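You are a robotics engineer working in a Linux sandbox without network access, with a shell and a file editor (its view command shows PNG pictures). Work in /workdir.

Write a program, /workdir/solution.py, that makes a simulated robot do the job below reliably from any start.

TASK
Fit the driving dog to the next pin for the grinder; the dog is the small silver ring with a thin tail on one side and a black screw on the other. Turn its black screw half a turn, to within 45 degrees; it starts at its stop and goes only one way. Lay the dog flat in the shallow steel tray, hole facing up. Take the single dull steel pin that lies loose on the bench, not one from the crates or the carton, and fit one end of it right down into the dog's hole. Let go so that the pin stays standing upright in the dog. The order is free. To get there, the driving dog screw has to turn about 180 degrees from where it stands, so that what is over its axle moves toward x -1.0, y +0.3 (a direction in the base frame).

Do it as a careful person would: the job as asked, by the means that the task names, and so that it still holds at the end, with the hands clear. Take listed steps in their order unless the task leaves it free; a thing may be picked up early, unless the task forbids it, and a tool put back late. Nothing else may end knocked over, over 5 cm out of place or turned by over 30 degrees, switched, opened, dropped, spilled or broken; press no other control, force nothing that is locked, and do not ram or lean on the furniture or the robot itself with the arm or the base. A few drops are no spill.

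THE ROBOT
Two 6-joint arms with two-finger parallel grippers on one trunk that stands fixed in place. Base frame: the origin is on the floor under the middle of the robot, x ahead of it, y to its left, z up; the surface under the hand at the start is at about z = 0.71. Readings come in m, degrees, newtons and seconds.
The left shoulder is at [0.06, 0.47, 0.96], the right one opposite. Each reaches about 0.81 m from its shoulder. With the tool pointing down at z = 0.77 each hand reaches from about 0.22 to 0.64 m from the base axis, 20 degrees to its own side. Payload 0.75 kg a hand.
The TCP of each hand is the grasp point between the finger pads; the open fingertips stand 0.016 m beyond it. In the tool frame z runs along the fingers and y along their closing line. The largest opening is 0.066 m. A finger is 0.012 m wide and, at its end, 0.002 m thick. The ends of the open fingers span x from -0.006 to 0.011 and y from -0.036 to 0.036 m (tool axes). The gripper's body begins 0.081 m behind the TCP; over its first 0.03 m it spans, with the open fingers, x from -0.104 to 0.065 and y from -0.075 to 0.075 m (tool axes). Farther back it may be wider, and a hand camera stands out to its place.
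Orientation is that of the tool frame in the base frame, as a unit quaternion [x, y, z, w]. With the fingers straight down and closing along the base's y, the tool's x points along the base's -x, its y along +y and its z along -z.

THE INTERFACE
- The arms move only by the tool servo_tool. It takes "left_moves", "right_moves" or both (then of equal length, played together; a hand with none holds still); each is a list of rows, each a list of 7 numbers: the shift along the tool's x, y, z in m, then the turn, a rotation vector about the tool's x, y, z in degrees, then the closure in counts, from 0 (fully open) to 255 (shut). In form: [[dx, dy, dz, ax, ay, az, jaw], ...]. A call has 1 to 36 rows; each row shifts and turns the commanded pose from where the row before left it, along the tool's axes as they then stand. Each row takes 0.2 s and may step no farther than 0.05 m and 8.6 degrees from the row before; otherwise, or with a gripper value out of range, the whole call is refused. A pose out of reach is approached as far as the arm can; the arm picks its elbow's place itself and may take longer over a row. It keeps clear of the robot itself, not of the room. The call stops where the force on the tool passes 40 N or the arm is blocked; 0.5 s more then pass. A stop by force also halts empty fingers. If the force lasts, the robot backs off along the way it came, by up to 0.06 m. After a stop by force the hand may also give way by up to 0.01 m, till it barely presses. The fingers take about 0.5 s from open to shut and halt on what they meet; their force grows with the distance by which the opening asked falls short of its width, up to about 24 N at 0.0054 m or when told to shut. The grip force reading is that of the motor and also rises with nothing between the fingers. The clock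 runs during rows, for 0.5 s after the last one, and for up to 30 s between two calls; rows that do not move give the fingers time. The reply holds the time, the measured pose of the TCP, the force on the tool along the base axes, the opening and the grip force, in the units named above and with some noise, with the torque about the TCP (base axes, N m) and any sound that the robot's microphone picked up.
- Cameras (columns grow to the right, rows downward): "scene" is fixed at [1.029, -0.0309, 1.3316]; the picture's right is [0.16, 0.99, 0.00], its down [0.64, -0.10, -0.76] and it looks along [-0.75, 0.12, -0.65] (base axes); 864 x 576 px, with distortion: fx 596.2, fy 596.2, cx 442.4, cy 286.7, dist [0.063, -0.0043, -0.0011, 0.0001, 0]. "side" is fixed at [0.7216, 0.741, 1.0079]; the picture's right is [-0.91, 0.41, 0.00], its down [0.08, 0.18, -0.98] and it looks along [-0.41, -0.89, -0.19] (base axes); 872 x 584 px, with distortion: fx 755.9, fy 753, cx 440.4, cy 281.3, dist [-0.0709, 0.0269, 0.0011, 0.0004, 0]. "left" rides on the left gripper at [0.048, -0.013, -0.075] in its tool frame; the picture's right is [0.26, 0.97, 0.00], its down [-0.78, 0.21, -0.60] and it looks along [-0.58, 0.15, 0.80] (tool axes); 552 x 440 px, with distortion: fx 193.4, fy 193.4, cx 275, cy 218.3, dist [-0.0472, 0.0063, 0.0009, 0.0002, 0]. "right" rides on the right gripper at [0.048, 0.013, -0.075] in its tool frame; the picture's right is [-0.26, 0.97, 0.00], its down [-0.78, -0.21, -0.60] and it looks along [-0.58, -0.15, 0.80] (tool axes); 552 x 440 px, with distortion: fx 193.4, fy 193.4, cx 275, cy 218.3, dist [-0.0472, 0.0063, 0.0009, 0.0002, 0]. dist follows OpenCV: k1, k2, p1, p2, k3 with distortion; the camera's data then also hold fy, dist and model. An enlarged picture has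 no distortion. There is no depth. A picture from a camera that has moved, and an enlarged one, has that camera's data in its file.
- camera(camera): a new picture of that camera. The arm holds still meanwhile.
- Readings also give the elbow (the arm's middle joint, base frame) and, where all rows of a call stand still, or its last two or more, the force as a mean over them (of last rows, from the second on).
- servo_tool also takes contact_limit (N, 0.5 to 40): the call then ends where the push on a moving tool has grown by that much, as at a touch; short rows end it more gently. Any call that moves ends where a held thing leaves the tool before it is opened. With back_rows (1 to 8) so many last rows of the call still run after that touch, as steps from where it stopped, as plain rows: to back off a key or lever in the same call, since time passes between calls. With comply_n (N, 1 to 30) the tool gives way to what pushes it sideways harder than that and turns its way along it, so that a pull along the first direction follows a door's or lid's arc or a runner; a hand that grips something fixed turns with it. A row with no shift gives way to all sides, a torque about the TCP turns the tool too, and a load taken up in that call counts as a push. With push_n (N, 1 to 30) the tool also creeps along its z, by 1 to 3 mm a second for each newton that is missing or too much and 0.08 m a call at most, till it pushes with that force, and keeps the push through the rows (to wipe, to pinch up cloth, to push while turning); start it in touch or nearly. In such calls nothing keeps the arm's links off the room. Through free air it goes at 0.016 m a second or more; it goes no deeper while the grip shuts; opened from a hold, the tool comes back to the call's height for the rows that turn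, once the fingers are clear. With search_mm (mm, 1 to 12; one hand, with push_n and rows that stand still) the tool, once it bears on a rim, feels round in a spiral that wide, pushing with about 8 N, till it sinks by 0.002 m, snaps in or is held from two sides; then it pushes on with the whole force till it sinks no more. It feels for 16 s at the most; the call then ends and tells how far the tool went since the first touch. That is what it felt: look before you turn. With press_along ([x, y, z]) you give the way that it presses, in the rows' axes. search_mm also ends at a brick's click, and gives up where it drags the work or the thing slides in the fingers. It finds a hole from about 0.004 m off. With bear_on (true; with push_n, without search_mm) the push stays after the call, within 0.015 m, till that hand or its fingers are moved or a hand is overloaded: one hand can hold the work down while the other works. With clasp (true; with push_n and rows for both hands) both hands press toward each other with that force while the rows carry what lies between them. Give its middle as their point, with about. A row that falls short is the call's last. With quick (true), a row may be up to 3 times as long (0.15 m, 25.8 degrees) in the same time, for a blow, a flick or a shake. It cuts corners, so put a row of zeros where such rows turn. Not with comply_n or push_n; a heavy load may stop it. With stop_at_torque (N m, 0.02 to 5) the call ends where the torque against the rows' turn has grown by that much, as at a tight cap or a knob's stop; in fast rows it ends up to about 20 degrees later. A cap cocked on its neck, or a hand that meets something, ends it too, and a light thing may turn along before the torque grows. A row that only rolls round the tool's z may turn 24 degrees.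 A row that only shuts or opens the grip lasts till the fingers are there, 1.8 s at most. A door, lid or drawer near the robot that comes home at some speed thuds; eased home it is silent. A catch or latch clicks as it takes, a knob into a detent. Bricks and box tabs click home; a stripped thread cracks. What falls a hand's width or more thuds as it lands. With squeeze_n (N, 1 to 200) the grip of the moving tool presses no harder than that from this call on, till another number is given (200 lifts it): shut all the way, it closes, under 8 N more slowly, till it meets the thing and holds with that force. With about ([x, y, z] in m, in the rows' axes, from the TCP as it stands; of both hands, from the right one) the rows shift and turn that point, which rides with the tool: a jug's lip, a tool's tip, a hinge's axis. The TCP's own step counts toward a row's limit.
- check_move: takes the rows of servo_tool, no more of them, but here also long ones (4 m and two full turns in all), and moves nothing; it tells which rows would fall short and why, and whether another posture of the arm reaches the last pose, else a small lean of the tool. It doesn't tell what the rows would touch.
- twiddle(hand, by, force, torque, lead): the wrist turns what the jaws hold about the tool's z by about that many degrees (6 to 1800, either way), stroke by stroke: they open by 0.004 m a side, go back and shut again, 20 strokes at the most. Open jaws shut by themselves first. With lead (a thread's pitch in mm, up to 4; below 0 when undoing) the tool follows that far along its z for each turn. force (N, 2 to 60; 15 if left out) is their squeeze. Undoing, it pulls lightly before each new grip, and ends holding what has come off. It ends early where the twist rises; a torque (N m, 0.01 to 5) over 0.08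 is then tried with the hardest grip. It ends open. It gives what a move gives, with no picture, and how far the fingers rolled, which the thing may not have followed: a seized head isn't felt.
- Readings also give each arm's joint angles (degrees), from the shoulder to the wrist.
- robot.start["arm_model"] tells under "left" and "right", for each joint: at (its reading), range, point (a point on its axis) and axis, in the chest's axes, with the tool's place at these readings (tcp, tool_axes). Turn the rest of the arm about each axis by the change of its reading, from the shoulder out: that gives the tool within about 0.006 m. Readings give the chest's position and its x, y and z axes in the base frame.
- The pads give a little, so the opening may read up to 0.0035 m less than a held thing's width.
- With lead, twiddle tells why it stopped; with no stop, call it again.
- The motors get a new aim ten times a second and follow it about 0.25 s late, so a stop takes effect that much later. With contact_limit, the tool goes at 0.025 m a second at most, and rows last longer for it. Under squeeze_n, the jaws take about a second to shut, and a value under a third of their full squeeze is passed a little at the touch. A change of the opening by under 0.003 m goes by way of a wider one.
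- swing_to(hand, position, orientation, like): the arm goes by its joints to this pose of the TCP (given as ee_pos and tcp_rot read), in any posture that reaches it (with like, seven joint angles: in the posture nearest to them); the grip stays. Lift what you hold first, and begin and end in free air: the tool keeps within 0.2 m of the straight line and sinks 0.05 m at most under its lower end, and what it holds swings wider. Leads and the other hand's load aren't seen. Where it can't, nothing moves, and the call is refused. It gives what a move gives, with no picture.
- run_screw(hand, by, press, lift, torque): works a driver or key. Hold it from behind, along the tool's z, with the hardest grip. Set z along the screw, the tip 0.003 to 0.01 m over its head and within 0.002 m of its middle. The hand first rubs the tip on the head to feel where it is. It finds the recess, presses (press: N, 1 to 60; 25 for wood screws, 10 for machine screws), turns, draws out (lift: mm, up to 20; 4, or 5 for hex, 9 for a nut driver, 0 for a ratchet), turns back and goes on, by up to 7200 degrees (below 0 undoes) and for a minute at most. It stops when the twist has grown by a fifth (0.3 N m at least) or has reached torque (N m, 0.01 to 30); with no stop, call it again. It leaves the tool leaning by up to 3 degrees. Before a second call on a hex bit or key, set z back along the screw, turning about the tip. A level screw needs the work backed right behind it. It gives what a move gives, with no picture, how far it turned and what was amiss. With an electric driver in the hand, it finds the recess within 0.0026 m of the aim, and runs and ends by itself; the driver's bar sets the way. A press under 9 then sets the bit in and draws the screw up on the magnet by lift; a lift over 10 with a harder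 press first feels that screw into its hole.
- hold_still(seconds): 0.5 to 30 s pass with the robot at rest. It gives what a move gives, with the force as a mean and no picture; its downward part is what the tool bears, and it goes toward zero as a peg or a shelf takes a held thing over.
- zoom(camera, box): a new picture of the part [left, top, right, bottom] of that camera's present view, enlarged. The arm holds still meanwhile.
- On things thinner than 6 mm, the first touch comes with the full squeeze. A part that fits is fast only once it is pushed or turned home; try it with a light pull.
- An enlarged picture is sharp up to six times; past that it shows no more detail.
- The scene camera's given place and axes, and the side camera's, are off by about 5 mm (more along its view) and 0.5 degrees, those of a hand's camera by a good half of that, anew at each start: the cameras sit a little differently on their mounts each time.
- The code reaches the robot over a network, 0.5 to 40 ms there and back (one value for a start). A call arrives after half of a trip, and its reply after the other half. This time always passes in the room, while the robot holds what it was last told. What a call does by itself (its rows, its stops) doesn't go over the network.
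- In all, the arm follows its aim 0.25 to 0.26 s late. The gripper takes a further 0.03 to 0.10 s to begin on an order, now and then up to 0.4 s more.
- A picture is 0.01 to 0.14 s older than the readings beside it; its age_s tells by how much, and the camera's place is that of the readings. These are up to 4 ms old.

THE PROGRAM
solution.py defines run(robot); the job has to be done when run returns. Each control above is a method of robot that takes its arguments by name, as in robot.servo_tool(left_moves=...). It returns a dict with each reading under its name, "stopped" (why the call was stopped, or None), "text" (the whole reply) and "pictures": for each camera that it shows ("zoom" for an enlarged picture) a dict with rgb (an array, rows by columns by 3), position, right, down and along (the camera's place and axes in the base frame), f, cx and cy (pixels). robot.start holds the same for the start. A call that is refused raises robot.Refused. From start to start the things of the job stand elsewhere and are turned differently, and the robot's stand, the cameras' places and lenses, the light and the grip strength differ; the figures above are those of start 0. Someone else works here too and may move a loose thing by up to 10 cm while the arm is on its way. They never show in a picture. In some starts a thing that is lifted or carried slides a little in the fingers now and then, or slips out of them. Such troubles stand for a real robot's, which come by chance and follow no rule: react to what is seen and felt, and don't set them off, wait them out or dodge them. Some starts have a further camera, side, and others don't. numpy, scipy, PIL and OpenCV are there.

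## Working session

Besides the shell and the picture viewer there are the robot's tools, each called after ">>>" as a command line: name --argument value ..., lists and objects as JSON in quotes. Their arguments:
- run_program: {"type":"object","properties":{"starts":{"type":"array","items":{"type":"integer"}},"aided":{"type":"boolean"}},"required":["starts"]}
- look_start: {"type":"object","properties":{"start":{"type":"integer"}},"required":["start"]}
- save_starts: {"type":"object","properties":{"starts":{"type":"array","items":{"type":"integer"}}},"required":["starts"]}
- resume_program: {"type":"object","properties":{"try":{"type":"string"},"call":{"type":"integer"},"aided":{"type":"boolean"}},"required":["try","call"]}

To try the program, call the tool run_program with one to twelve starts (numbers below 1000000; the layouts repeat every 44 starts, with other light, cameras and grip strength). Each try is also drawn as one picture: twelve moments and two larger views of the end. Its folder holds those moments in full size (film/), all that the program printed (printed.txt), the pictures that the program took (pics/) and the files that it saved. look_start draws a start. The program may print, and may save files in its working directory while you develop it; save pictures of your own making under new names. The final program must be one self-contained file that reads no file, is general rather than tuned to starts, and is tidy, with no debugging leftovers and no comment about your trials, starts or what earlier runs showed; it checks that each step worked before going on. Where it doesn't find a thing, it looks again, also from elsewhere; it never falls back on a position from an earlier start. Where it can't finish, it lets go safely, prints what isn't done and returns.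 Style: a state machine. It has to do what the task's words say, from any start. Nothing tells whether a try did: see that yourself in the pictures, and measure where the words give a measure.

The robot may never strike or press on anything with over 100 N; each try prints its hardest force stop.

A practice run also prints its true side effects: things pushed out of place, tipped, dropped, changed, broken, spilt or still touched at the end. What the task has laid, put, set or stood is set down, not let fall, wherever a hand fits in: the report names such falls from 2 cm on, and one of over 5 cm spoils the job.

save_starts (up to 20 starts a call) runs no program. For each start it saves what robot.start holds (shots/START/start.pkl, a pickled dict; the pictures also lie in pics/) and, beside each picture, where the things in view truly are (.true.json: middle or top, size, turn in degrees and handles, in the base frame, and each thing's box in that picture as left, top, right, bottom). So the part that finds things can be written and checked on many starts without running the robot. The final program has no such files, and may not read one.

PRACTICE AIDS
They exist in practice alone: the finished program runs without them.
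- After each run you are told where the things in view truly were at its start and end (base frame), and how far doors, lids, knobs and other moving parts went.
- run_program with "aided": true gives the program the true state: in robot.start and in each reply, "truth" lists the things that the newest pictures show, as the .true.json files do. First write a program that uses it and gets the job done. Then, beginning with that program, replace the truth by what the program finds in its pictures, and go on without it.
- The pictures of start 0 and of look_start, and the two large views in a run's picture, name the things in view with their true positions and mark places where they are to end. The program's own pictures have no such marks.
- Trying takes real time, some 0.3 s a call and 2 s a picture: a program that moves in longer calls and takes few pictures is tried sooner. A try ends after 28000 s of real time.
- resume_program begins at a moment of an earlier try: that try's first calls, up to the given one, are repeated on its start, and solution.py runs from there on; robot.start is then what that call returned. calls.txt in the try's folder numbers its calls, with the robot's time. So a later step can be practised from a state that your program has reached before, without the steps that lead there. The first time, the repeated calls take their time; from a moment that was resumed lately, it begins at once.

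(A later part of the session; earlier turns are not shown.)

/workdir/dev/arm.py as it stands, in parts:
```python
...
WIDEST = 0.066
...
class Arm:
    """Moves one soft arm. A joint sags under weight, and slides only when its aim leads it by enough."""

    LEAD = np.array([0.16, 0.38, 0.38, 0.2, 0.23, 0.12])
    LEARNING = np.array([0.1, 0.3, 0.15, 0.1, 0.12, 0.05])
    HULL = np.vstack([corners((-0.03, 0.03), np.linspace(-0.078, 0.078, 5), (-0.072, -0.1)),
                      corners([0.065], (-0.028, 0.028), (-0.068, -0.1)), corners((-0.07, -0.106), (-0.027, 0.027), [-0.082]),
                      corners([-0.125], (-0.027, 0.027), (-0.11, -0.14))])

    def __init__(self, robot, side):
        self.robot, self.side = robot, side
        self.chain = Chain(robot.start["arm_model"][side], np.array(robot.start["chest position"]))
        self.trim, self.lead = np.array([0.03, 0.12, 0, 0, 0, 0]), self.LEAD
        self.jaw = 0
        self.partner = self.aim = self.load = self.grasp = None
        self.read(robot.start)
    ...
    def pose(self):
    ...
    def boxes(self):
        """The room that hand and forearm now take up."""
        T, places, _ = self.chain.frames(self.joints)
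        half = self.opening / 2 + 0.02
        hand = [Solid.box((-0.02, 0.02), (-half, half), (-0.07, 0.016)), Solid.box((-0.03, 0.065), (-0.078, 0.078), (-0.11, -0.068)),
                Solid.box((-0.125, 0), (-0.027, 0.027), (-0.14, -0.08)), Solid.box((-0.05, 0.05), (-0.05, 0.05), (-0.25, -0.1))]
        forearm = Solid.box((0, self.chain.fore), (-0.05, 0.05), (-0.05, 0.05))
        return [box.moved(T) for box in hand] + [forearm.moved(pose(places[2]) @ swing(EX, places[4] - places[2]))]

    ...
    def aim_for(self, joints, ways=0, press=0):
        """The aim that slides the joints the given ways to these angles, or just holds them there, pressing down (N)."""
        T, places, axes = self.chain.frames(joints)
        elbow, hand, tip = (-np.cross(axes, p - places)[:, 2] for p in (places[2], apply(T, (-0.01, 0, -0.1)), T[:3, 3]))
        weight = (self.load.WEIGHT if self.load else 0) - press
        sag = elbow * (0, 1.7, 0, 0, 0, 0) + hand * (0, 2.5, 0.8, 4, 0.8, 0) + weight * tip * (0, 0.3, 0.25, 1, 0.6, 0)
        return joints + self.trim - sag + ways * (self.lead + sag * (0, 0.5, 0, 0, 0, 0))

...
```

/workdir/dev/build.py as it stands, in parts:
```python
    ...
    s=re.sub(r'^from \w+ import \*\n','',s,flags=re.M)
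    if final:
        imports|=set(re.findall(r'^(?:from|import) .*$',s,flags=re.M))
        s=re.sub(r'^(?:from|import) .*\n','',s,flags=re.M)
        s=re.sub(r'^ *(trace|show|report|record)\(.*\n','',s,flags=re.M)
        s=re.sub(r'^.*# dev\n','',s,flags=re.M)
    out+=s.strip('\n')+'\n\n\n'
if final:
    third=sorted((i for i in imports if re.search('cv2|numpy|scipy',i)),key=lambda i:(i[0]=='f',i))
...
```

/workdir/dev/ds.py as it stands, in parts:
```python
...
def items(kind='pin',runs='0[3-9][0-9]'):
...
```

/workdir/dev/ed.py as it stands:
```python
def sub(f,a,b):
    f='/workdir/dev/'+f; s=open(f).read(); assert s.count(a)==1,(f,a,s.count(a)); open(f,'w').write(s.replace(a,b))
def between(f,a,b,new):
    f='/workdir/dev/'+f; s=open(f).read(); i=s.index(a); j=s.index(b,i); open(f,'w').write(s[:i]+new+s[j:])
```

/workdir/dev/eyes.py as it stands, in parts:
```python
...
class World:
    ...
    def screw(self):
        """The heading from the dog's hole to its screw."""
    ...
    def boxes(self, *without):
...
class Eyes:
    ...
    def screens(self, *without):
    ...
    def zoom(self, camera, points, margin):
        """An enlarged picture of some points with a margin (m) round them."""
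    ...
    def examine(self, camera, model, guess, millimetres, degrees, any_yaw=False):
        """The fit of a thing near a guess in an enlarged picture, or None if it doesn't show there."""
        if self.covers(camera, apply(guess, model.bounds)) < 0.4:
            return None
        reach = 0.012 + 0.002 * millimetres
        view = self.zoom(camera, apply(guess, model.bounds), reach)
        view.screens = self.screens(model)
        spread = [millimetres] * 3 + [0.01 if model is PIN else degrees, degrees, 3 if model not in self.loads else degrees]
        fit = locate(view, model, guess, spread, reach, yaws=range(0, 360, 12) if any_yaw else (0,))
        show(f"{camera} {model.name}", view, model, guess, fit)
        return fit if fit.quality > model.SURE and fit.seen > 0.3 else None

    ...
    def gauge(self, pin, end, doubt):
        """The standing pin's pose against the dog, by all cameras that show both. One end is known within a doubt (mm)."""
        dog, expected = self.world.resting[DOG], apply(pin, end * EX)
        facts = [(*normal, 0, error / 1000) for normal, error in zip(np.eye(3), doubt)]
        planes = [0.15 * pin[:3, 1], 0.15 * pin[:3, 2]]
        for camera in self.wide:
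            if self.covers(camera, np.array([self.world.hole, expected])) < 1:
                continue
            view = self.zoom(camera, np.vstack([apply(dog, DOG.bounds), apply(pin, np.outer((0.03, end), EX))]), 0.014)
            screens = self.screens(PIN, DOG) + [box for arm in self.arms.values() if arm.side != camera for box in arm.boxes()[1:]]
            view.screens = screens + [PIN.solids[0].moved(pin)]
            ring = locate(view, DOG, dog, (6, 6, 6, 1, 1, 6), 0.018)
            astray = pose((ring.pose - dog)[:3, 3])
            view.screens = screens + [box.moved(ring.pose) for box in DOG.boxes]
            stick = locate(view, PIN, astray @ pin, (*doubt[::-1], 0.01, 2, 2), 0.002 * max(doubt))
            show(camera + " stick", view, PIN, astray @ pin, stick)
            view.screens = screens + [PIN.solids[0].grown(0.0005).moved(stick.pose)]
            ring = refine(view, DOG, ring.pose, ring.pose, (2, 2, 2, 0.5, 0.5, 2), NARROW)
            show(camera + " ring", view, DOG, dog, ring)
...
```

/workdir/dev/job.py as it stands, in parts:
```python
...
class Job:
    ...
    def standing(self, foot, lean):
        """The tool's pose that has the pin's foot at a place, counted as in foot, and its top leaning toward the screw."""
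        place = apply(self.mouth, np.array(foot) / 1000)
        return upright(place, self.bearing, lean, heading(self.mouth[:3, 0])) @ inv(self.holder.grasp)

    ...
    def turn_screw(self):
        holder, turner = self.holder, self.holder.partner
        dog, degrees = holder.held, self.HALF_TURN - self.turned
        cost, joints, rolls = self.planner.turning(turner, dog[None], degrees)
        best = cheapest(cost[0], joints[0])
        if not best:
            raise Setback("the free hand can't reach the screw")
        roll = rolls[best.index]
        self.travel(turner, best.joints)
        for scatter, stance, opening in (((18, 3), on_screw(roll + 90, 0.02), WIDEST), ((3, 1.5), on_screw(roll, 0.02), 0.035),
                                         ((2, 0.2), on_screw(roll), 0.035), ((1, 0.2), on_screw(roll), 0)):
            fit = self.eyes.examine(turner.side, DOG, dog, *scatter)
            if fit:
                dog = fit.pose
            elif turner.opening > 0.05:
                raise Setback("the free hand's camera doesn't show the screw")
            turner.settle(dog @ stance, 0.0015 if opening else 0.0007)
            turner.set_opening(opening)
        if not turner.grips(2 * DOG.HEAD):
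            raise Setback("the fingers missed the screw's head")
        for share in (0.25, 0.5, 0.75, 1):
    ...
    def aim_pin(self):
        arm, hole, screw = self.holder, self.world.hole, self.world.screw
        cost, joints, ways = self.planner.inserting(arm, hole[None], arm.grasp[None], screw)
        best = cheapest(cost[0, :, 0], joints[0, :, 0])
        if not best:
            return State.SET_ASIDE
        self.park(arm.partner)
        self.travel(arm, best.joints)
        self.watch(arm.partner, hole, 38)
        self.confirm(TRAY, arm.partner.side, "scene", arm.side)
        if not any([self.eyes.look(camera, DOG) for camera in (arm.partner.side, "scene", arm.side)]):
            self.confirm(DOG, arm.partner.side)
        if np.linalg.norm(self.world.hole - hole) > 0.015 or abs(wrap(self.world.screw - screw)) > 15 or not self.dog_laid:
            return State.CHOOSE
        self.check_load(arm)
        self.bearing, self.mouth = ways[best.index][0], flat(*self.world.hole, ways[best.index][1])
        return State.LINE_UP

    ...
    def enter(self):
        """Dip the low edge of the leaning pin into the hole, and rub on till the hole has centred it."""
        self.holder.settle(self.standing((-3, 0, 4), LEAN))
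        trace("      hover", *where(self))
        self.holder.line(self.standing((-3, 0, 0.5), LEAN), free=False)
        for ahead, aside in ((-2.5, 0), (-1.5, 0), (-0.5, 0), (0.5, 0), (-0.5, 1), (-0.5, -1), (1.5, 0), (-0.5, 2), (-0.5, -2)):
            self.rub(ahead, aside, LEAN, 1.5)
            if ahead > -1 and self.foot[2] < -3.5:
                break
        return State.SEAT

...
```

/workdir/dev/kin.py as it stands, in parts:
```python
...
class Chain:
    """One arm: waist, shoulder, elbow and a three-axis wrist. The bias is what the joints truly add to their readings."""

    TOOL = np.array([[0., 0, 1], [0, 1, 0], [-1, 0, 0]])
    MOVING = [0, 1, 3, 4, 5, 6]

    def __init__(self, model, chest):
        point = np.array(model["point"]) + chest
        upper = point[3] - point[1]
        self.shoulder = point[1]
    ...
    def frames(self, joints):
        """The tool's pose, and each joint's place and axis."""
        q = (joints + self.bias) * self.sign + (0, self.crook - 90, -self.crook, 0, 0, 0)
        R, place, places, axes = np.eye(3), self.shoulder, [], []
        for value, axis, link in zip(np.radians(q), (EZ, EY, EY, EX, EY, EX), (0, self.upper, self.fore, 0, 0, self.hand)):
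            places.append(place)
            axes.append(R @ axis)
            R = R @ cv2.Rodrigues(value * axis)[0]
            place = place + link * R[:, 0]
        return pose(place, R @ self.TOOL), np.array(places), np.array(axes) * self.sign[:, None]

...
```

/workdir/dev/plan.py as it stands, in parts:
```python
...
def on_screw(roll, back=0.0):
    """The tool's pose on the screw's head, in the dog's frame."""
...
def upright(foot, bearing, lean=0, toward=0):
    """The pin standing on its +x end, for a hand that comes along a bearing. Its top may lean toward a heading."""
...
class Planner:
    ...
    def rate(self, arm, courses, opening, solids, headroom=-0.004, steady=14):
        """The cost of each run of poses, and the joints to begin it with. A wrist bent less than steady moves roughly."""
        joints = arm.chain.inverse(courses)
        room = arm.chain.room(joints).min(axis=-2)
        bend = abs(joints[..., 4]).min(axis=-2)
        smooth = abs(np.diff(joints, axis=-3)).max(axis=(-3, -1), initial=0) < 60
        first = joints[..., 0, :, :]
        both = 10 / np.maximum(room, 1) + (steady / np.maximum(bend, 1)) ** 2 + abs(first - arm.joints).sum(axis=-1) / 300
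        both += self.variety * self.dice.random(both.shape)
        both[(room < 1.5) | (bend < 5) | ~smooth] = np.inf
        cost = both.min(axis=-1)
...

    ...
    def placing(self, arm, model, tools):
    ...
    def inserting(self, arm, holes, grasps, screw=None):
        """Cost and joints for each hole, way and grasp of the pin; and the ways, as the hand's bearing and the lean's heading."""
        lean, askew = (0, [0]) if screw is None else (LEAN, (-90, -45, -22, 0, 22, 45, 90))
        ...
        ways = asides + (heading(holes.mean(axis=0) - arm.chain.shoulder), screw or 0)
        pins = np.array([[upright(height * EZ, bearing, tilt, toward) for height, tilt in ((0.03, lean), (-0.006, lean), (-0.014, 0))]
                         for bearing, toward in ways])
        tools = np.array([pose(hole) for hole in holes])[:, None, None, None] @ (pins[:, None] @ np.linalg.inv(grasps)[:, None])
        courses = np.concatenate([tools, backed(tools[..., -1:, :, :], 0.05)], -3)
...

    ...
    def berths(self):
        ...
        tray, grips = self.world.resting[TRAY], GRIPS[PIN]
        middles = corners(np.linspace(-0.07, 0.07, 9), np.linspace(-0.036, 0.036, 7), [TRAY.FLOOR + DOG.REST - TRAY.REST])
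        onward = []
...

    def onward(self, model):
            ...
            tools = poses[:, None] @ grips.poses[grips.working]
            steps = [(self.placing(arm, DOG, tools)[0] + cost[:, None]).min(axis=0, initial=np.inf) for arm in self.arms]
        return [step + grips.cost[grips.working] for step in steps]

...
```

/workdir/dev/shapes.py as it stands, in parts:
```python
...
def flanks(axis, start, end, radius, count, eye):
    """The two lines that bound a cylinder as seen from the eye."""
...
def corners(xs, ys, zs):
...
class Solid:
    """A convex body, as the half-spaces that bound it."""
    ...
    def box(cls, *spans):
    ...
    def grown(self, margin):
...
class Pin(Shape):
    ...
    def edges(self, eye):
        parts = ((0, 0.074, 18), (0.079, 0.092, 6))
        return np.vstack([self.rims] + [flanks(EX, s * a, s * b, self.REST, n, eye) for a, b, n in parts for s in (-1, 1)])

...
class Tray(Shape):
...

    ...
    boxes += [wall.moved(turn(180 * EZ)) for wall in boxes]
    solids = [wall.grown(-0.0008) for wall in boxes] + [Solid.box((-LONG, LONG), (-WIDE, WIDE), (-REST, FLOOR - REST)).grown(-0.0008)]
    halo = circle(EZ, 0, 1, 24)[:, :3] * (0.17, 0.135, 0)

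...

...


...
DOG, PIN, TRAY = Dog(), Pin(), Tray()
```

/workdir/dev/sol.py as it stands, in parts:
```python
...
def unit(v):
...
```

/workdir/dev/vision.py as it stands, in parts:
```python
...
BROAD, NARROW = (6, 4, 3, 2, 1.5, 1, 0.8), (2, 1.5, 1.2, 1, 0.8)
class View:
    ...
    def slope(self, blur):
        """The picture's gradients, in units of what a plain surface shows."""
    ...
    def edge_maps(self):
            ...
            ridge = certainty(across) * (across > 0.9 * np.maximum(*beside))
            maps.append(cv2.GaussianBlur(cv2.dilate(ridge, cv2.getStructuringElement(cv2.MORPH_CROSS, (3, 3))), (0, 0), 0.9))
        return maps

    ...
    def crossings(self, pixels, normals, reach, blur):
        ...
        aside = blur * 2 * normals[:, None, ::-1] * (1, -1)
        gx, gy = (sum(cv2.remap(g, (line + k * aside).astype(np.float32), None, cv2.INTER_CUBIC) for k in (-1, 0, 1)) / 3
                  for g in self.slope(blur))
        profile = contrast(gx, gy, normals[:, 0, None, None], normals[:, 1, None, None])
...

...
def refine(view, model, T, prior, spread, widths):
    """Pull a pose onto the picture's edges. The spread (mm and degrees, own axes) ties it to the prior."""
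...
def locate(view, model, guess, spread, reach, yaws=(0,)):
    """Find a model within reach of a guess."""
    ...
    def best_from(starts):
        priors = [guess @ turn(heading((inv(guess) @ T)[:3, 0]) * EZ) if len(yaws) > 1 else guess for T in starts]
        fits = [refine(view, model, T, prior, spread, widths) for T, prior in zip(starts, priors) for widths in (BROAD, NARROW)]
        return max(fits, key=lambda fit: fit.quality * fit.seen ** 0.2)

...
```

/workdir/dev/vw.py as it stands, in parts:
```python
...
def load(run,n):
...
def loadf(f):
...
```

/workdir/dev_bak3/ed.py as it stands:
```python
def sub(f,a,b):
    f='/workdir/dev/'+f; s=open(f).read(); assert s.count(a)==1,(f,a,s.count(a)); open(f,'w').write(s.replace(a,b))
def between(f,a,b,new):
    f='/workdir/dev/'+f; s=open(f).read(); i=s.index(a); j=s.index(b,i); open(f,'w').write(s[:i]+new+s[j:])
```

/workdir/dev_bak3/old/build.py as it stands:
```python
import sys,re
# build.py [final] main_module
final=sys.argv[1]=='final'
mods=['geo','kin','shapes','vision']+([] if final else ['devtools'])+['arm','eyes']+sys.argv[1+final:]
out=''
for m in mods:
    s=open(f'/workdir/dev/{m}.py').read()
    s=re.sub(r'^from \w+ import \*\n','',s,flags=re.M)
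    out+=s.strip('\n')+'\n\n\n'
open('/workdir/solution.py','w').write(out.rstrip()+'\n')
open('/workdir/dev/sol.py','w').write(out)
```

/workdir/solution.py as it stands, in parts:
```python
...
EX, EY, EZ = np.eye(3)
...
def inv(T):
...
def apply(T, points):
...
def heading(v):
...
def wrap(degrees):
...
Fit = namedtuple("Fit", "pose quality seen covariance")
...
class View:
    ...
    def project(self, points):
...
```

```bash
cd /workdir/dev; python3 - <<'EOF'
from ed import *
sub('kin.py','''"""One arm: waist, shoulder, elbow and a three-axis wrist. The bias is what the joints truly add to their readings."""''','''"""Waist, shoulder, elbow and a three-axis wrist. The bias is what the joints truly add to their readings."""''')
sub('kin.py','''        for value, axis, link in zip(np.radians(q), (EZ, EY, EY, EX, EY, EX), (0, self.upper, self.fore, 0, 0, self.hand)):''','''        links = (0, self.upper, self.fore, 0, 0, self.hand)
        for value, axis, link in zip(np.radians(q), (EZ, EY, EY, EX, EY, EX), links):''')
sub('shapes.py','''        return np.vstack([self.rims] + [flanks(EX, s * a, s * b, self.REST, n, eye) for a, b, n in parts for s in (-1, 1)])''','''        sides = [flanks(EX, s * a, s * b, self.REST, n, eye) for a, b, n in parts for s in (-1, 1)]
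        return np.vstack([self.rims] + sides)''')
sub('shapes.py','''    solids = [wall.grown(-0.0008) for wall in boxes] + [Solid.box((-LONG, LONG), (-WIDE, WIDE), (-REST, FLOOR - REST)).grown(-0.0008)]''','''    solids = [part.grown(-0.0008) for part in boxes + [Solid.box((-LONG, LONG), (-WIDE, WIDE), (-REST, FLOOR - REST))]]''')
sub('vision.py','''            maps.append(cv2.GaussianBlur(cv2.dilate(ridge, cv2.getStructuringElement(cv2.MORPH_CROSS, (3, 3))), (0, 0), 0.9))''','''            ridge = cv2.dilate(ridge, cv2.getStructuringElement(cv2.MORPH_CROSS, (3, 3)))
            maps.append(cv2.GaussianBlur(ridge, (0, 0), 0.9))''')
sub('vision.py','''        gx, gy = (sum(cv2.remap(g, (line + k * aside).astype(np.float32), None, cv2.INTER_CUBIC) for k in (-1, 0, 1)) / 3
                  for g in self.slope(blur))''','''        lines = [(line + k * aside).astype(np.float32) for k in (-1, 0, 1)]
        gx, gy = (sum(cv2.remap(g, each, None, cv2.INTER_CUBIC) for each in lines) / 3 for g in self.slope(blur))''')
sub('vision.py','''        fits = [refine(view, model, T, prior, spread, widths) for T, prior in zip(starts, priors) for widths in (BROAD, NARROW)]''','''        fits = [refine(view, model, T, prior, spread, widths)
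                for T, prior in zip(starts, priors) for widths in (BROAD, NARROW)]''')
sub('arm.py','''corners([0.065], (-0.028, 0.028), (-0.068, -0.1)), corners((-0.07''','''corners([0.065], (-0.028, 0.028), (-0.068, -0.1)),
                      corners((-0.07''')
sub('arm.py','''(-0.07, 0.016)), Solid.box''','''(-0.07, 0.016)),
                Solid.box''')
sub('arm.py','''(-0.14, -0.08)), Solid.box''','''(-0.14, -0.08)),
                Solid.box''')
sub('arm.py','''"""The aim that slides the joints the given ways to these angles, or just holds them there, pressing down (N)."""''','''"""The aim that slides the joints the given ways to these angles, or holds them there, pressing down (N)."""''')
sub('arm.py','''        elbow, hand, tip = (-np.cross(axes, p - places)[:, 2] for p in (places[2], apply(T, (-0.01, 0, -0.1)), T[:3, 3]))''','''        masses = (places[2], apply(T, (-0.01, 0, -0.1)), T[:3, 3])
        elbow, hand, tip = (-np.cross(axes, mass - places)[:, 2] for mass in masses)''')
sub('eyes.py','''        spread = [millimetres] * 3 + [0.01 if model is PIN else degrees, degrees, 3 if model not in self.loads else degrees]
        fit = locate(view, model, guess, spread, reach,''','''        spread = [millimetres] * 3 + [0.01 if model is PIN else degrees, degrees, degrees if model in self.loads else 3]
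        fit = locate(view, model, guess, spread, reach,''')
sub('eyes.py','''"""The standing pin's pose against the dog, by all cameras that show both. One end is known within a doubt (mm)."""''','''"""The standing pin's pose against the dog, by all cameras that show both. The doubt (mm) is that of one end."""''')
sub('eyes.py','''            screens = self.screens(PIN, DOG) + [box for arm in self.arms.values() if arm.side != camera for box in arm.boxes()[1:]]''','''            screens = self.screens(PIN, DOG)
            screens += [box for arm in self.arms.values() if arm.side != camera for box in arm.boxes()[1:]]''')
sub('eyes.py','''            view = self.zoom(camera, np.vstack([apply(dog, DOG.bounds), apply(pin, np.outer((0.03, end), EX))]), 0.014)''','''            view = self.zoom(camera, np.vstack([apply(dog, DOG.bounds), apply(pin, np.outer((0.03, end), EX))]), 0.014)''')
sub('plan.py','''"""The cost of each run of poses, and the joints to begin it with. A wrist bent less than steady moves roughly."""''','''"""The cost of each run of poses, and its first joints. A wrist bent by less than steady moves roughly."""''')
sub('plan.py','''        both = 10 / np.maximum(room, 1) + (steady / np.maximum(bend, 1)) ** 2 + abs(first - arm.joints).sum(axis=-1) / 300
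        both += self.variety * self.dice.random(both.shape)''','''        both = 10 / np.maximum(room, 1) + (steady / np.maximum(bend, 1)) ** 2
        both += abs(first - arm.joints).sum(axis=-1) / 300 + self.variety * self.dice.random(both.shape)''')
sub('plan.py','''"""Cost and joints for each hole, way and grasp of the pin; and the ways, as the hand's bearing and the lean's heading."""''','''"""Cost and joints for each hole, way and grasp; and the ways, as the hand's bearing and the lean's heading."""''')
sub('plan.py','''        pins = np.array([[upright(height * EZ, bearing, tilt, toward) for height, tilt in ((0.03, lean), (-0.006, lean), (-0.014, 0))]
                         for bearing, toward in ways])
        tools = np.array([pose(hole) for hole in holes])[:, None, None, None] @ (pins[:, None] @ np.linalg.inv(grasps)[:, None])''','''        stages = ((0.03, lean), (-0.006, lean), (-0.014, 0))
        pins = np.array([[upright(z * EZ, bearing, tilt, toward) for z, tilt in stages] for bearing, toward in ways])
        tools = pins[:, None] @ np.linalg.inv(grasps)[:, None]
        tools = np.array([pose(hole) for hole in holes])[:, None, None, None] @ tools''')
sub('plan.py','''        middles = corners(np.linspace(-0.07, 0.07, 9), np.linspace(-0.036, 0.036, 7), [TRAY.FLOOR + DOG.REST - TRAY.REST])''','''        level = TRAY.FLOOR + DOG.REST - TRAY.REST
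        middles = corners(np.linspace(-0.07, 0.07, 9), np.linspace(-0.036, 0.036, 7), [level])''')
sub('plan.py','''            steps = [(self.placing(arm, DOG, tools)[0] + cost[:, None]).min(axis=0, initial=np.inf) for arm in self.arms]''','''            steps = [(self.placing(arm, DOG, tools)[0].T + cost).min(axis=1, initial=np.inf) for arm in self.arms]''')
sub('job.py','''"""The tool's pose that has the pin's foot at a place, counted as in foot, and its top leaning toward the screw."""''','''"""The tool's pose that has the pin's foot at a place, counted as in foot, and leans it toward the screw."""''')
sub('job.py','''        for scatter, stance, opening in (((18, 3), on_screw(roll + 90, 0.02), WIDEST), ((3, 1.5), on_screw(roll, 0.02), 0.035),
                                         ((2, 0.2), on_screw(roll), 0.035), ((1, 0.2), on_screw(roll), 0)):''','''        for scatter, stance, opening in (((18, 3), on_screw(roll + 90, 0.02), WIDEST),
                                         ((3, 1.5), on_screw(roll, 0.02), 0.035),
                                         ((2, 0.2), on_screw(roll), 0.035),
                                         ((1, 0.2), on_screw(roll), 0)):''')
sub('job.py','''        if np.linalg.norm(self.world.hole - hole) > 0.015 or abs(wrap(self.world.screw - screw)) > 15 or not self.dog_laid:''','''        moved = np.linalg.norm(self.world.hole - hole) > 0.015 or abs(wrap(self.world.screw - screw)) > 15
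        if moved or not self.dog_laid:''')
sub('job.py','''        for ahead, aside in ((-2.5, 0), (-1.5, 0), (-0.5, 0), (0.5, 0), (-0.5, 1), (-0.5, -1), (1.5, 0), (-0.5, 2), (-0.5, -2)):''','''        for ahead, aside in ((-2.5, 0), (-1.5, 0), (-0.5, 0), (0.5, 0),
                             (-0.5, 1), (-0.5, -1), (1.5, 0), (-0.5, 2), (-0.5, -2)):''')
EOF
python3 build.py final; cd ..; awk 'length>120{print NR": "length}' solution.py; head -40 solution.py
```

```text
"""Fit the driving dog to the loose pin.

One hand takes the dog by its ring and holds it out low over the bench, and the other gives the screw half a turn.
The dog is laid in the tray. Then the pin is taken, stood up, rubbed down into the hole and let go.

The things are found by matching their edges in the pictures, and each sighting also corrects the arms' readings.
Grips, places and ways are chosen by reach and clearance. Job, at the end of the file, is the state machine:

    PREPARE > SURVEY > CHOOSE, which goes by what is done and what is held:
        REACH > GRIP                  take the thing that is wanted next
        SET_ASIDE                     put it where a hand can get a better grip
        OFFER_SCREW > TURN_SCREW
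        LAY_DOG
        AIM_PIN > LINE_UP > ENTER > SEAT > RELEASE > INSPECT (> RETAKE > SEAT) > FINISH

A step that fails its check leads to RECOVER and from there back to SURVEY; too many failures lead to GIVE_UP.
Units are metres and degrees unless told otherwise, and poses are 4 x 4 matrices.
"""

import math
from collections import Counter
from collections import namedtuple
from contextlib import suppress
from enum import Enum
from itertools import product

import cv2
import numpy as np
from scipy.spatial import ConvexHull
from scipy.spatial.transform import Rotation

# --------------------------------------------------------------------------- geometry

EX, EY, EZ = np.eye(3)


def unit(v):
    v = np.asarray(v, float)
    return v / np.maximum(np.linalg.norm(v, axis=-1, keepdims=True), 1e-12)
```

```bash
cd /workdir/dev; python3 - <<'EOF'
from ed import *
sub('build.py',"if final:\n    third=","""if final:
    froms={}
    for i in sorted(imports):
        if i.startswith('from'):
            imports.remove(i); froms.setdefault(i.split()[1],[]).append(i.split(' import ')[1])
    imports|={f'from {k} import '+', '.join(v) for k,v in froms.items()}
    third=""")
EOF
python3 build.py final; cd ..; sed -n 18,30p solution.py
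```

```text
"""

import math
from collections import Counter, namedtuple
from contextlib import suppress
from enum import Enum
from itertools import product

import cv2
import numpy as np
from scipy.spatial import ConvexHull
from scipy.spatial.transform import Rotation
```

>>> run_program --starts '[39,41,42,43]'

```text
start 39: the program ran to its end; ended at 299 s after 122 calls; force stops 0; side effects: none; picture: runs/047_start39/film.png
truly, at the start (base frame, m): driving dog screw middle [0.494, -0.067, 0.717], turned to 0.0 degrees (shut 0.0, open 450.0); driving dog middle [0.47, -0.105, 0.717], turned 58.0 degrees; steel tray top [0.636, -0.066, 0.713], turned 160.0 degrees; unground steel pin middle [0.402, -0.272, 0.716], turned 72.0 degrees; driving dog bore top [0.479, -0.091, 0.71], turned 38.0 degrees; red reject bin middle [0.68, -0.49, 0.772], turned -90.0 degrees; steel tray middle [0.636, -0.066, 0.722], turned 160.0 degrees; tool drawer middle [0.465, -0.2, 0.607], slid to 0.0 (shut 0.0, open 0.3); index card middle [0.79, -0.26, 0.711], turned -90.0 degrees; supplies drawer middle [0.465, 0.3, 0.607], slid to 0.0 (shut 0.0, open 0.3); rubber stamp middle [0.8, -0.12, 0.749], turned 90.0 degrees; ink pad middle [0.87, -0.42, 0.718], turned 180.0 degrees
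truly, at the end (base frame, m): driving dog screw middle [0.622, -0.049, 0.721], turned to 181.2 degrees (shut 0.0, open 450.0); driving dog middle [0.582, -0.071, 0.721], turned 29.0 degrees; steel tray top [0.636, -0.066, 0.713], turned 160.0 degrees; unground steel pin middle [0.597, -0.063, 0.789], turned -177.0 degrees; driving dog bore top [0.597, -0.063, 0.714], turned 9.0 degrees; red reject bin middle [0.68, -0.49, 0.772], turned -90.0 degrees; grey pin crate middle [0.718, 0.639, 0.858], turned 97.0 degrees
truly, parts that move: driving dog screw turns from 0 (shut) to 450 (open) degrees: 0 at the start, 0 to 181.2 on the way, 181.2 at the end; tool drawer slides from 0 (shut) to 300 (open) mm: 0 at the start, 0 to 0 on the way, 0 at the end; supplies drawer slides from 0 (shut) to 300 (open) mm: 0 at the start, 0 to 0 on the way, 0 at the end; screw tip slides from 0 (shut) to 1 (open) mm: 0.5 at the start, 0.5 to 0.5 on the way, 0.5 at the end; comparator plunger slides from 0 (shut) to 5 (open) mm: -0 at the start, -0 to -0 on the way, -0 at the end; comparator arm turns from 0 (shut) to 100 (open) degrees: 100 at the start, 100 to 100 on the way, 100 at the end
Done: the screw is turned by 180 degrees and the pin stands in the dog, in the tray.

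start 41: the program ran to its end; ended at 298 s after 122 calls; force stops 0; side effects: none; picture: runs/047_start41/film.png
truly, at the start (base frame, m): driving dog screw middle [0.463, 0.07, 0.717], turned to 0.0 degrees (shut 0.0, open 450.0); driving dog middle [0.448, 0.027, 0.717], turned 71.0 degrees; steel tray top [0.503, -0.184, 0.713], turned 36.0 degrees; unground steel pin middle [0.288, -0.19, 0.716], turned 62.0 degrees; driving dog bore top [0.453, 0.043, 0.71], turned 51.0 degrees; steel tray middle [0.503, -0.184, 0.722], turned 36.0 degrees; tool drawer middle [0.399, -0.188, 0.607], slid to 0.0 (shut 0.0, open 0.3); red reject bin middle [0.346, -0.545, 0.772], turned -135.0 degrees; index card middle [0.587, -0.46, 0.711], turned -135.0 degrees; rubber stamp middle [0.693, -0.368, 0.749], turned 45.0 degrees
truly, at the end (base frame, m): driving dog screw middle [0.482, -0.175, 0.721], turned to 181.7 degrees (shut 0.0, open 450.0); driving dog middle [0.477, -0.22, 0.721], turned 84.0 degrees; steel tray top [0.503, -0.184, 0.713], turned 36.0 degrees; unground steel pin middle [0.479, -0.204, 0.789], turned -91.0 degrees; driving dog bore top [0.479, -0.204, 0.714], turned 64.0 degrees; red reject bin middle [0.346, -0.545, 0.772], turned -135.0 degrees; index card middle [0.587, -0.46, 0.711], turned -135.0 degrees; rubber stamp middle [0.693, -0.368, 0.749], turned 45.0 degrees; steel tray middle [0.503, -0.184, 0.722], turned 36.0 degrees; ink pad middle [0.53, -0.629, 0.718], turned 135.0 degrees; paint brush middle [0.693, -0.523, 0.718], turned -137.0 degrees
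truly, parts that move: driving dog screw turns from 0 (shut) to 450 (open) degrees: 0 at the start, 0 to 181.7 on the way, 181.7 at the end; tool drawer slides from 0 (shut) to 300 (open) mm: 0 at the start, 0 to 0 on the way, 0 at the end; supplies drawer slides from 0 (shut) to 300 (open) mm: 0 at the start, 0 to 0 on the way, 0 at the end; screw tip slides from 0 (shut) to 1 (open) mm: 0.5 at the start, 0.5 to 0.5 on the way, 0.5 at the end
Done: the screw is turned by 180 degrees and the pin stands in the dog, in the tray.

start 42: the program ran to its end; ended at 361 s after 157 calls; force stops 0; side effects: none; picture: runs/047_start42/film.png
truly, at the start (base frame, m): driving dog screw middle [0.322, 0.029, 0.717], turned to 0.0 degrees (shut 0.0, open 450.0); driving dog middle [0.317, -0.015, 0.717], turned 85.0 degrees; steel tray top [0.562, -0.05, 0.713], turned -5.0 degrees; unground steel pin middle [0.32, -0.18, 0.716], turned 143.0 degrees; driving dog bore top [0.319, 0.001, 0.71], turned 65.0 degrees; steel tray middle [0.562, -0.05, 0.722], turned -5.0 degrees; tool drawer middle [0.415, -0.1, 0.607], slid to 0.0 (shut 0.0, open 0.3)
truly, at the end (base frame, m): driving dog screw middle [0.516, -0.005, 0.721], turned to 180.2 degrees (shut 0.0, open 450.0); driving dog middle [0.509, -0.049, 0.721], turned 81.0 degrees; steel tray top [0.562, -0.05, 0.713], turned -5.0 degrees; unground steel pin middle [0.512, -0.033, 0.789], turned -140.0 degrees; driving dog bore top [0.512, -0.033, 0.714], turned 61.0 degrees; red reject bin middle [0.63, -0.39, 0.772], turned -90.0 degrees
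truly, parts that move: driving dog screw turns from 0 (shut) to 450 (open) degrees: 0 at the start, 0 to 180.2 on the way, 180.2 at the end; tool drawer slides from 0 (shut) to 300 (open) mm: 0 at the start, 0 to 0 on the way, 0 at the end; supplies drawer slides from 0 (shut) to 300 (open) mm: 0 at the start, 0 to 0 on the way, 0 at the end; screw tip slides from 0 (shut) to 1 (open) mm: 0.5 at the start, 0.5 to 0.5 on the way, 0.5 at the end
GRIP: the right arm was stopped: stopped in row 8 (right hand): the held thing left the tool; the commanded pose is now the measured one
GRIP: the right arm was stopped: stopped in row 8 (right hand): the held thing left the tool; the commanded pose is now the measured one
Done: the screw is turned by 180 degrees and the pin stands in the dog, in the tray.

start 43: the program ran to its end; ended at 371 s after 149 calls; force stops 0; side effects: dog tipped; picture: runs/047_start43/film.png
truly, at the start (base frame, m): driving dog screw middle [0.407, 0.121, 0.717], turned to 0.0 degrees (shut 0.0, open 450.0); driving dog middle [0.396, 0.077, 0.717], turned 76.0 degrees; steel tray top [0.552, 0.067, 0.713], turned 15.0 degrees; unground steel pin middle [0.294, -0.099, 0.716], turned 124.0 degrees; driving dog bore top [0.4, 0.093, 0.71], turned 56.0 degrees; supplies drawer middle [0.415, 0.35, 0.607], slid to 0.0 (shut 0.0, open 0.3); steel tray middle [0.552, 0.067, 0.722], turned 15.0 degrees; tool drawer middle [0.415, -0.15, 0.607], slid to 0.0 (shut 0.0, open 0.3)
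truly, at the end (base frame, m): driving dog screw middle [0.519, 0.069, 0.721], turned to 180.8 degrees (shut 0.0, open 450.0); driving dog middle [0.495, 0.031, 0.721], turned 57.0 degrees; steel tray top [0.552, 0.067, 0.713], turned 15.0 degrees; unground steel pin middle [0.504, 0.045, 0.789], turned -68.0 degrees; driving dog bore top [0.504, 0.045, 0.728], turned 77.0 degrees; red reject bin middle [0.63, -0.44, 0.772], turned -90.0 degrees; ground steel pin middle [0.685, 0.568, 0.822], turned -173.0 degrees; ground steel pin middle [0.684, 0.58, 0.822], turned -173.0 degrees; ground steel pin middle [0.684, 0.592, 0.822], turned -173.0 degrees; ground steel pin middle [0.682, 0.605, 0.822], turned -173.0 degrees; ground steel pin middle [0.68, 0.617, 0.822], turned -173.0 degrees; ground steel pin middle [0.681, 0.629, 0.822], turned -173.0 degrees; ground steel pin middle [0.68, 0.642, 0.822], turned 7.0 degrees; ground steel pin middle [0.677, 0.654, 0.822], turned -173.0 degrees; grey pin crate middle [0.668, 0.689, 0.858], turned 97.0 degrees; ground steel pin middle [0.676, 0.666, 0.822], turned -173.0 degrees
truly, parts that move: driving dog screw turns from 0 (shut) to 450 (open) degrees: 0 at the start, 0 to 180.8 on the way, 180.8 at the end; supplies drawer slides from 0 (shut) to 300 (open) mm: 0 at the start, 0 to 0 on the way, 0 at the end; tool drawer slides from 0 (shut) to 300 (open) mm: 0 at the start, 0 to 0 on the way, 0 at the end; screw tip slides from 0 (shut) to 1 (open) mm: 0.5 at the start, 0.5 to 0.5 on the way, 0.5 at the end; comparator plunger slides from 0 (shut) to 5 (open) mm: -0 at the start, -0 to -0 on the way, -0 at the end; comparator arm turns from 0 (shut) to 100 (open) degrees: 100 at the start, 100 to 100 on the way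, 100 at the end; comparator needle turns from -140 (shut) to 140 (open) degrees: -135 at the start, -135 to -135 on the way, -135 at the end
OFFER_SCREW: the left arm was stopped: stopped in row 9 (left hand): the held thing left the tool; the commanded pose is now the measured one
Done: the screw is turned by 180 degrees and the pin stands in the dog, in the tray.
```

```bash
cd /workdir; cp solution.py final_v1.py; grep -l "left the tool\|has left the" runs/*/out.txt runs/*/printed.txt 2>/dev/null | sed 's/.*runs.//' | tr '\n' ' '; echo; ls runs/047_start43 runs/047_start43/pics | head -80 | tr '\n' ' '; cat dev/vw.py
```

```text
025_start7/out.txt 036_start0/out.txt 038_start10/out.txt 046_start34/out.txt 025_start7/printed.txt 036_start0/printed.txt 038_start10/printed.txt 039_start10/printed.txt 040_start10/printed.txt 046_start34/printed.txt 047_start42/printed.txt 047_start43/printed.txt 
runs/047_start43: calls.txt film film.png pics printed.txt solution.py  runs/047_start43/pics: 000_left.json 000_left.png 000_right.json 000_right.png 000_scene.json 000_scene.png 000_side.json 000_side.png 001_zoom.json 001_zoom.png 002_zoom.json 002_zoom.png 003_scene.json 003_scene.png 004_zoom.json 004_zoom.png 006_zoom.json 006_zoom.png 008_zoom.json 008_zoom.png 010_zoom.json 010_zoom.png 011_zoom.json 011_zoom.png 019_zoom.json 019_zoom.png 023_zoom.json 023_zoom.png 028_zoom.json 028_zoom.png 037_scene.json 037_scene.png 038_zoom.json 038_zoom.png 046_zoom.json 046_zoom.png 051_zoom.json 051_zoom.png 057_zoom.json 057_zoom.png 061_zoom.json 061_zoom.png 066_zoom.json 066_zoom.png 069_zoom.json 069_zoom.png 078_zoom.json 078_zoom.png 082_zoom.json 082_zoom.png 099_zoom.json 099_zoom.png 103_zoom.json 103_zoom.png 105_zoom.json 105_zoom.png 111_zoom.json 111_zoom.png 116_zoom.json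 116_zoom.png 122_zoom.json 122_zoom.png 125_zoom.json 125_zoom.png 130_zoom.json 130_zoom.png 138_zoom.json 138_zoom.png 139_zoom.json 139_zoom.png 140_zoom.json from sol import *
import pickle,glob,sys
def load(run,n):
    f=glob.glob(f'/workdir/runs/{run}/v/{n:03d}_*.pkl')[0]; return loadf(f)
def loadf(f):
    d=pickle.load(open(f,'rb'))
    v=View(cv2.imdecode(d['png'],1).astype(np.float32),d['frame'],d['focus'],d['centre'],d['lens'],[Solid(p) for p in d['screens']])
    return v,d['guess'],Fit(*d['fit'])
def crop(v,T,pts,size=500,mar=8):
    P=v.project(apply(T,pts));c=(P.min(0)+P.max(0))/2;h=(P.max(0)-P.min(0)).max()/2+mar
    s=size/2/h;M=np.float32([[s,0,size/2-s*c[0]],[0,s,size/2-s*c[1]]])
    return (255*(np.clip(cv2.warpAffine(v.image,M,(size,size),flags=cv2.INTER_CUBIC),0,255)[...,::-1]/255)**.7).astype(np.uint8)
```

```bash
cd /workdir; python3 - <<'EOF'
import cv2,numpy as np
ims=[]
for n in (19,23,28,46,51,57):
    im=cv2.imread(f'runs/047_start43/pics/{n:03d}_zoom.png')
    lab=cv2.cvtColor(im,cv2.COLOR_BGR2LAB); lab[...,0]=cv2.createCLAHE(3,(4,4)).apply(lab[...,0]); im=cv2.cvtColor(lab,cv2.COLOR_LAB2BGR)
    ims.append(cv2.resize(im,(530,422),interpolation=cv2.INTER_AREA))
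cv2.imwrite('/tmp/a.png',np.vstack([np.hstack(ims[:3]),np.hstack(ims[3:])]))
EOF
sed -n 20,40p runs/047_start43/calls.txt | cut -c1-160
```

```text
20 53.3 s zoom
21 55.9 s swing_to
22 58.3 s servo_tool
23 59.0 s swing_to
24 60.4 s servo_tool
25 62.5 s servo_tool
26 64.0 s servo_tool
27 64.0 s camera
28 67.1 s zoom
29 70.7 s swing_to
30 76.7 s servo_tool
31 77.4 s swing_to
32 84.8 s servo_tool
33 84.8 s zoom
34 88.1 s servo_tool
35 90.4 s servo_tool
36 91.7 s servo_tool
37 91.7 s zoom
38 95.2 s servo_tool
39 96.5 s servo_tool
40 97.8 s servo_tool
```

View /tmp/a.png

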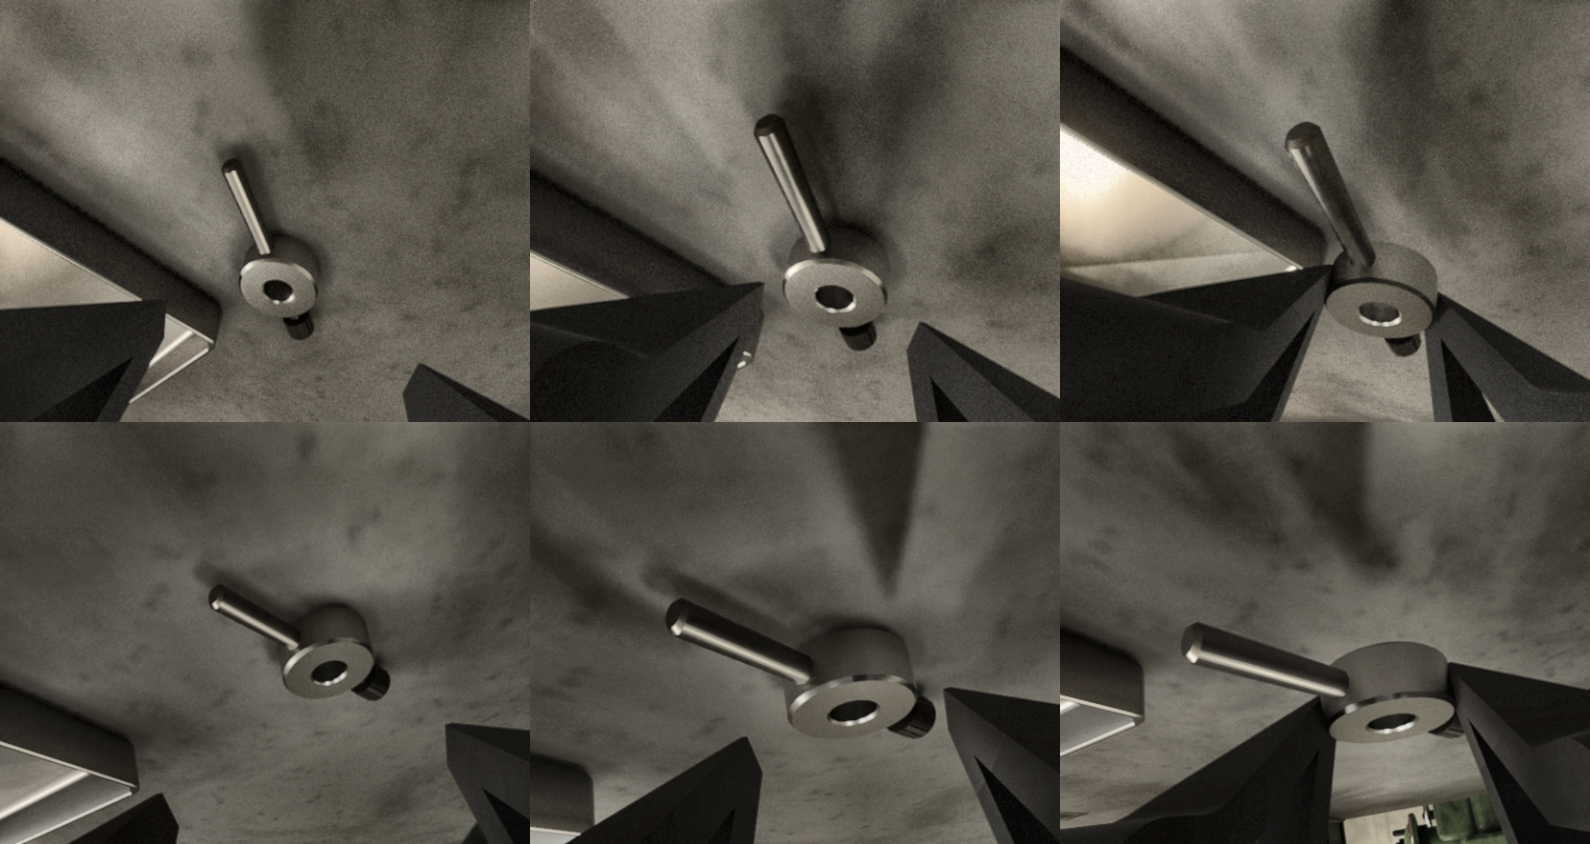

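```bash
cd /workdir/dev; python3 build.py >/dev/null; cp ../final_v1.py ../solution.py; cat > t31.py <<'EOF'
from vw import *
import os
N=120
g=np.linspace(-0.018,0.018,N); X,Y=np.meshgrid(g,g); R=np.hypot(X,Y); M=((R<0.015)&(R>0.008))
out=[]
for f in sorted(glob.glob('/workdir/runs/04[1-6]_*/v/*t_dog.pkl')):
    d=pickle.load(open(f,'rb')); fit=Fit(*d['fit'])
    if fit.quality<0.6: continue
    eye=apply(inv(fit.pose),d['frame'][:3,3]); 
    if eye[2]/np.linalg.norm(eye)<0.4 or np.linalg.norm(eye)>0.14: continue
    v,_,_=loadf(f)
    P=v.project(apply(fit.pose,np.stack([X,Y,0*X+0.007],-1))).astype(np.float32)
    im=cv2.remap(v.image,P,None,cv2.INTER_LINEAR).mean(-1)
    if im[M].max()>245 : continue
    L=np.log(im+3)
    A=np.stack([X[M]**i*Y[M]**j*60**(i+j) for i in range(3) for j in range(3-i)],1)
    r=np.zeros((N,N)); r[M]=L[M]-A@np.linalg.lstsq(A,L[M],rcond=None)[0]
    out.append((f,r,r[M].std(),im[M].mean()))
pickle.dump(out,open('/tmp/faces.pkl','wb'))
print(len(out),np.percentile([o[2] for o in out],[10,50,90]))
good=[o for o in out if o[2]<0.04]
runs=sorted({o[0].split('/')[3] for o in good})
a=np.mean([o[1] for o in good if runs.index(o[0].split('/')[3])%2==0],0); b=np.mean([o[1] for o in good if runs.index(o[0].split('/')[3])%2==1],0)
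print(len(good),a[M].std(),b[M].std(),np.corrcoef(a[M],b[M])[0,1])
tiles=[a*4,b*4]+[cv2.GaussianBlur(o[1],(0,0),1.2) for o in good[:16]]
tiles=[cv2.resize(np.clip(128+t*2500,0,255).astype(np.uint8),(260,260)) for t in tiles]
cv2.imwrite('/tmp/a.png',np.vstack([np.hstack(tiles[i:i+6]) for i in (0,6,12)]))
print([o[0].split('/')[3][4:]+o[0].split('/')[-1][:3] for o in good[:16]])
EOF
python3 t31.py
```

```text
117 [0.02 0.03 0.07]
74 0.006724479427813544 0.008158775466582419 0.6753349383214658
['start10009', 'start10010', 'start10009', 'start10010', 'start12023', 'start12024', 'start12025', 'start12026', 'start12029', 'start12030', 'start15013', 'start15014', 'start15020', 'start15028', 'start16009', 'start17012']
```

View /tmp/a.png

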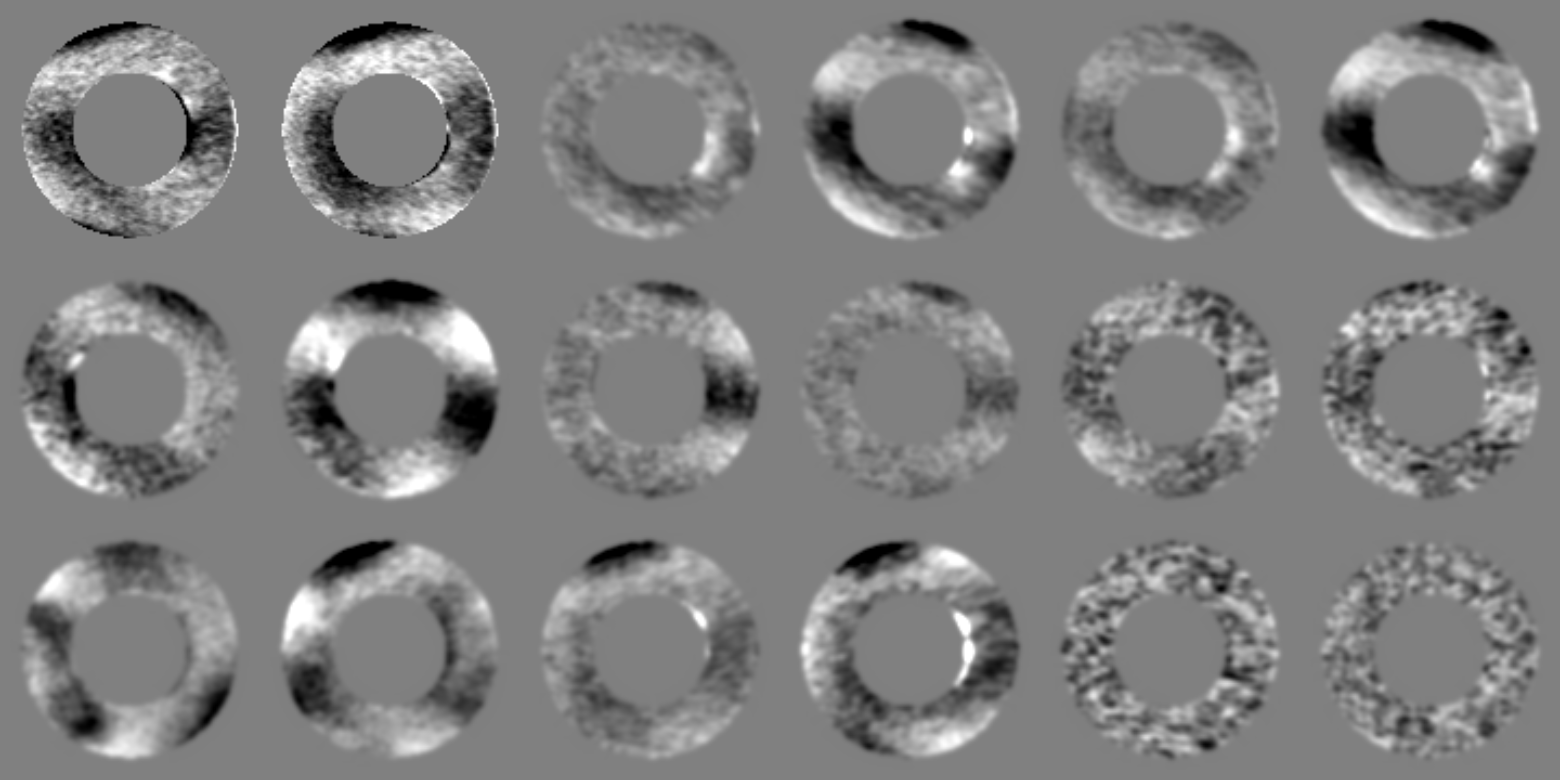

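```bash
cd /workdir/dev; cat > t32.py <<'EOF'
from vw import *
xs=np.linspace(-0.048,-0.019,200); ph=np.radians(np.linspace(-90,90,80)); X,PH=np.meshgrid(xs,ph)
P3=np.stack([X,0.0035*np.sin(PH),0.0035*np.cos(PH)],-1); Nn=np.stack([0*X,np.sin(PH),np.cos(PH)],-1)
out=[]
for f in sorted(glob.glob('/workdir/runs/0[34][0-9]_*/v/*t_dog.pkl')):
    d=pickle.load(open(f,'rb')); fit=Fit(*d['fit'])
    if fit.quality<0.6: continue
    eye=apply(inv(fit.pose),d['frame'][:3,3]); 
    if eye[2]/np.linalg.norm(eye)<0.3 or np.linalg.norm(eye)>0.115: continue
    v,_,_=loadf(f)
    im=cv2.remap(v.image,v.project(apply(fit.pose,P3)).astype(np.float32),None,cv2.INTER_LINEAR).mean(-1)
    W=((unit(eye-P3)*Nn).sum(-1)>0.45).astype(float)
    L=np.log(im+5); r=(L-cv2.GaussianBlur(L,(0,0),sigmaX=14,sigmaY=0.01))
    out.append((f,r,W,np.sqrt((r*r*W).sum()/W.sum()),im))
print(len(out),np.percentile([o[3] for o in out],[10,50,90]))
runs=sorted({o[0].split('/')[3] for o in out})
def avg(k):
    s=[o for o in out if runs.index(o[0].split('/')[3])%2==k]
    return sum(o[1]*o[2]/o[3]**2 for o in s)/(sum(o[2]/o[3]**2 for o in s)+1000)
a,b=avg(0),avg(1); print(a.std(),b.std(),np.corrcoef(a[20:60,10:-10].ravel(),b[20:60,10:-10].ravel())[0,1])
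tiles=[a*3,b*3]+[cv2.GaussianBlur(o[1]*o[2],(0,0),1.2) for o in sorted(out,key=lambda o:o[3])[:60:4][:13]]
tiles=[cv2.resize(np.clip(128+t*1500,0,255).astype(np.uint8),(520,208)) for t in tiles]
cv2.imwrite('/tmp/a.png',np.vstack([np.hstack(tiles[i:i+3]) for i in range(0,15,3)]))
pickle.dump(out,open('/tmp/tails.pkl','wb'))
EOF
python3 t32.py
```

```text
202 [0.03 0.04 0.05]
0.012205756774951792 0.012276864434494201 0.7256573598551271
```

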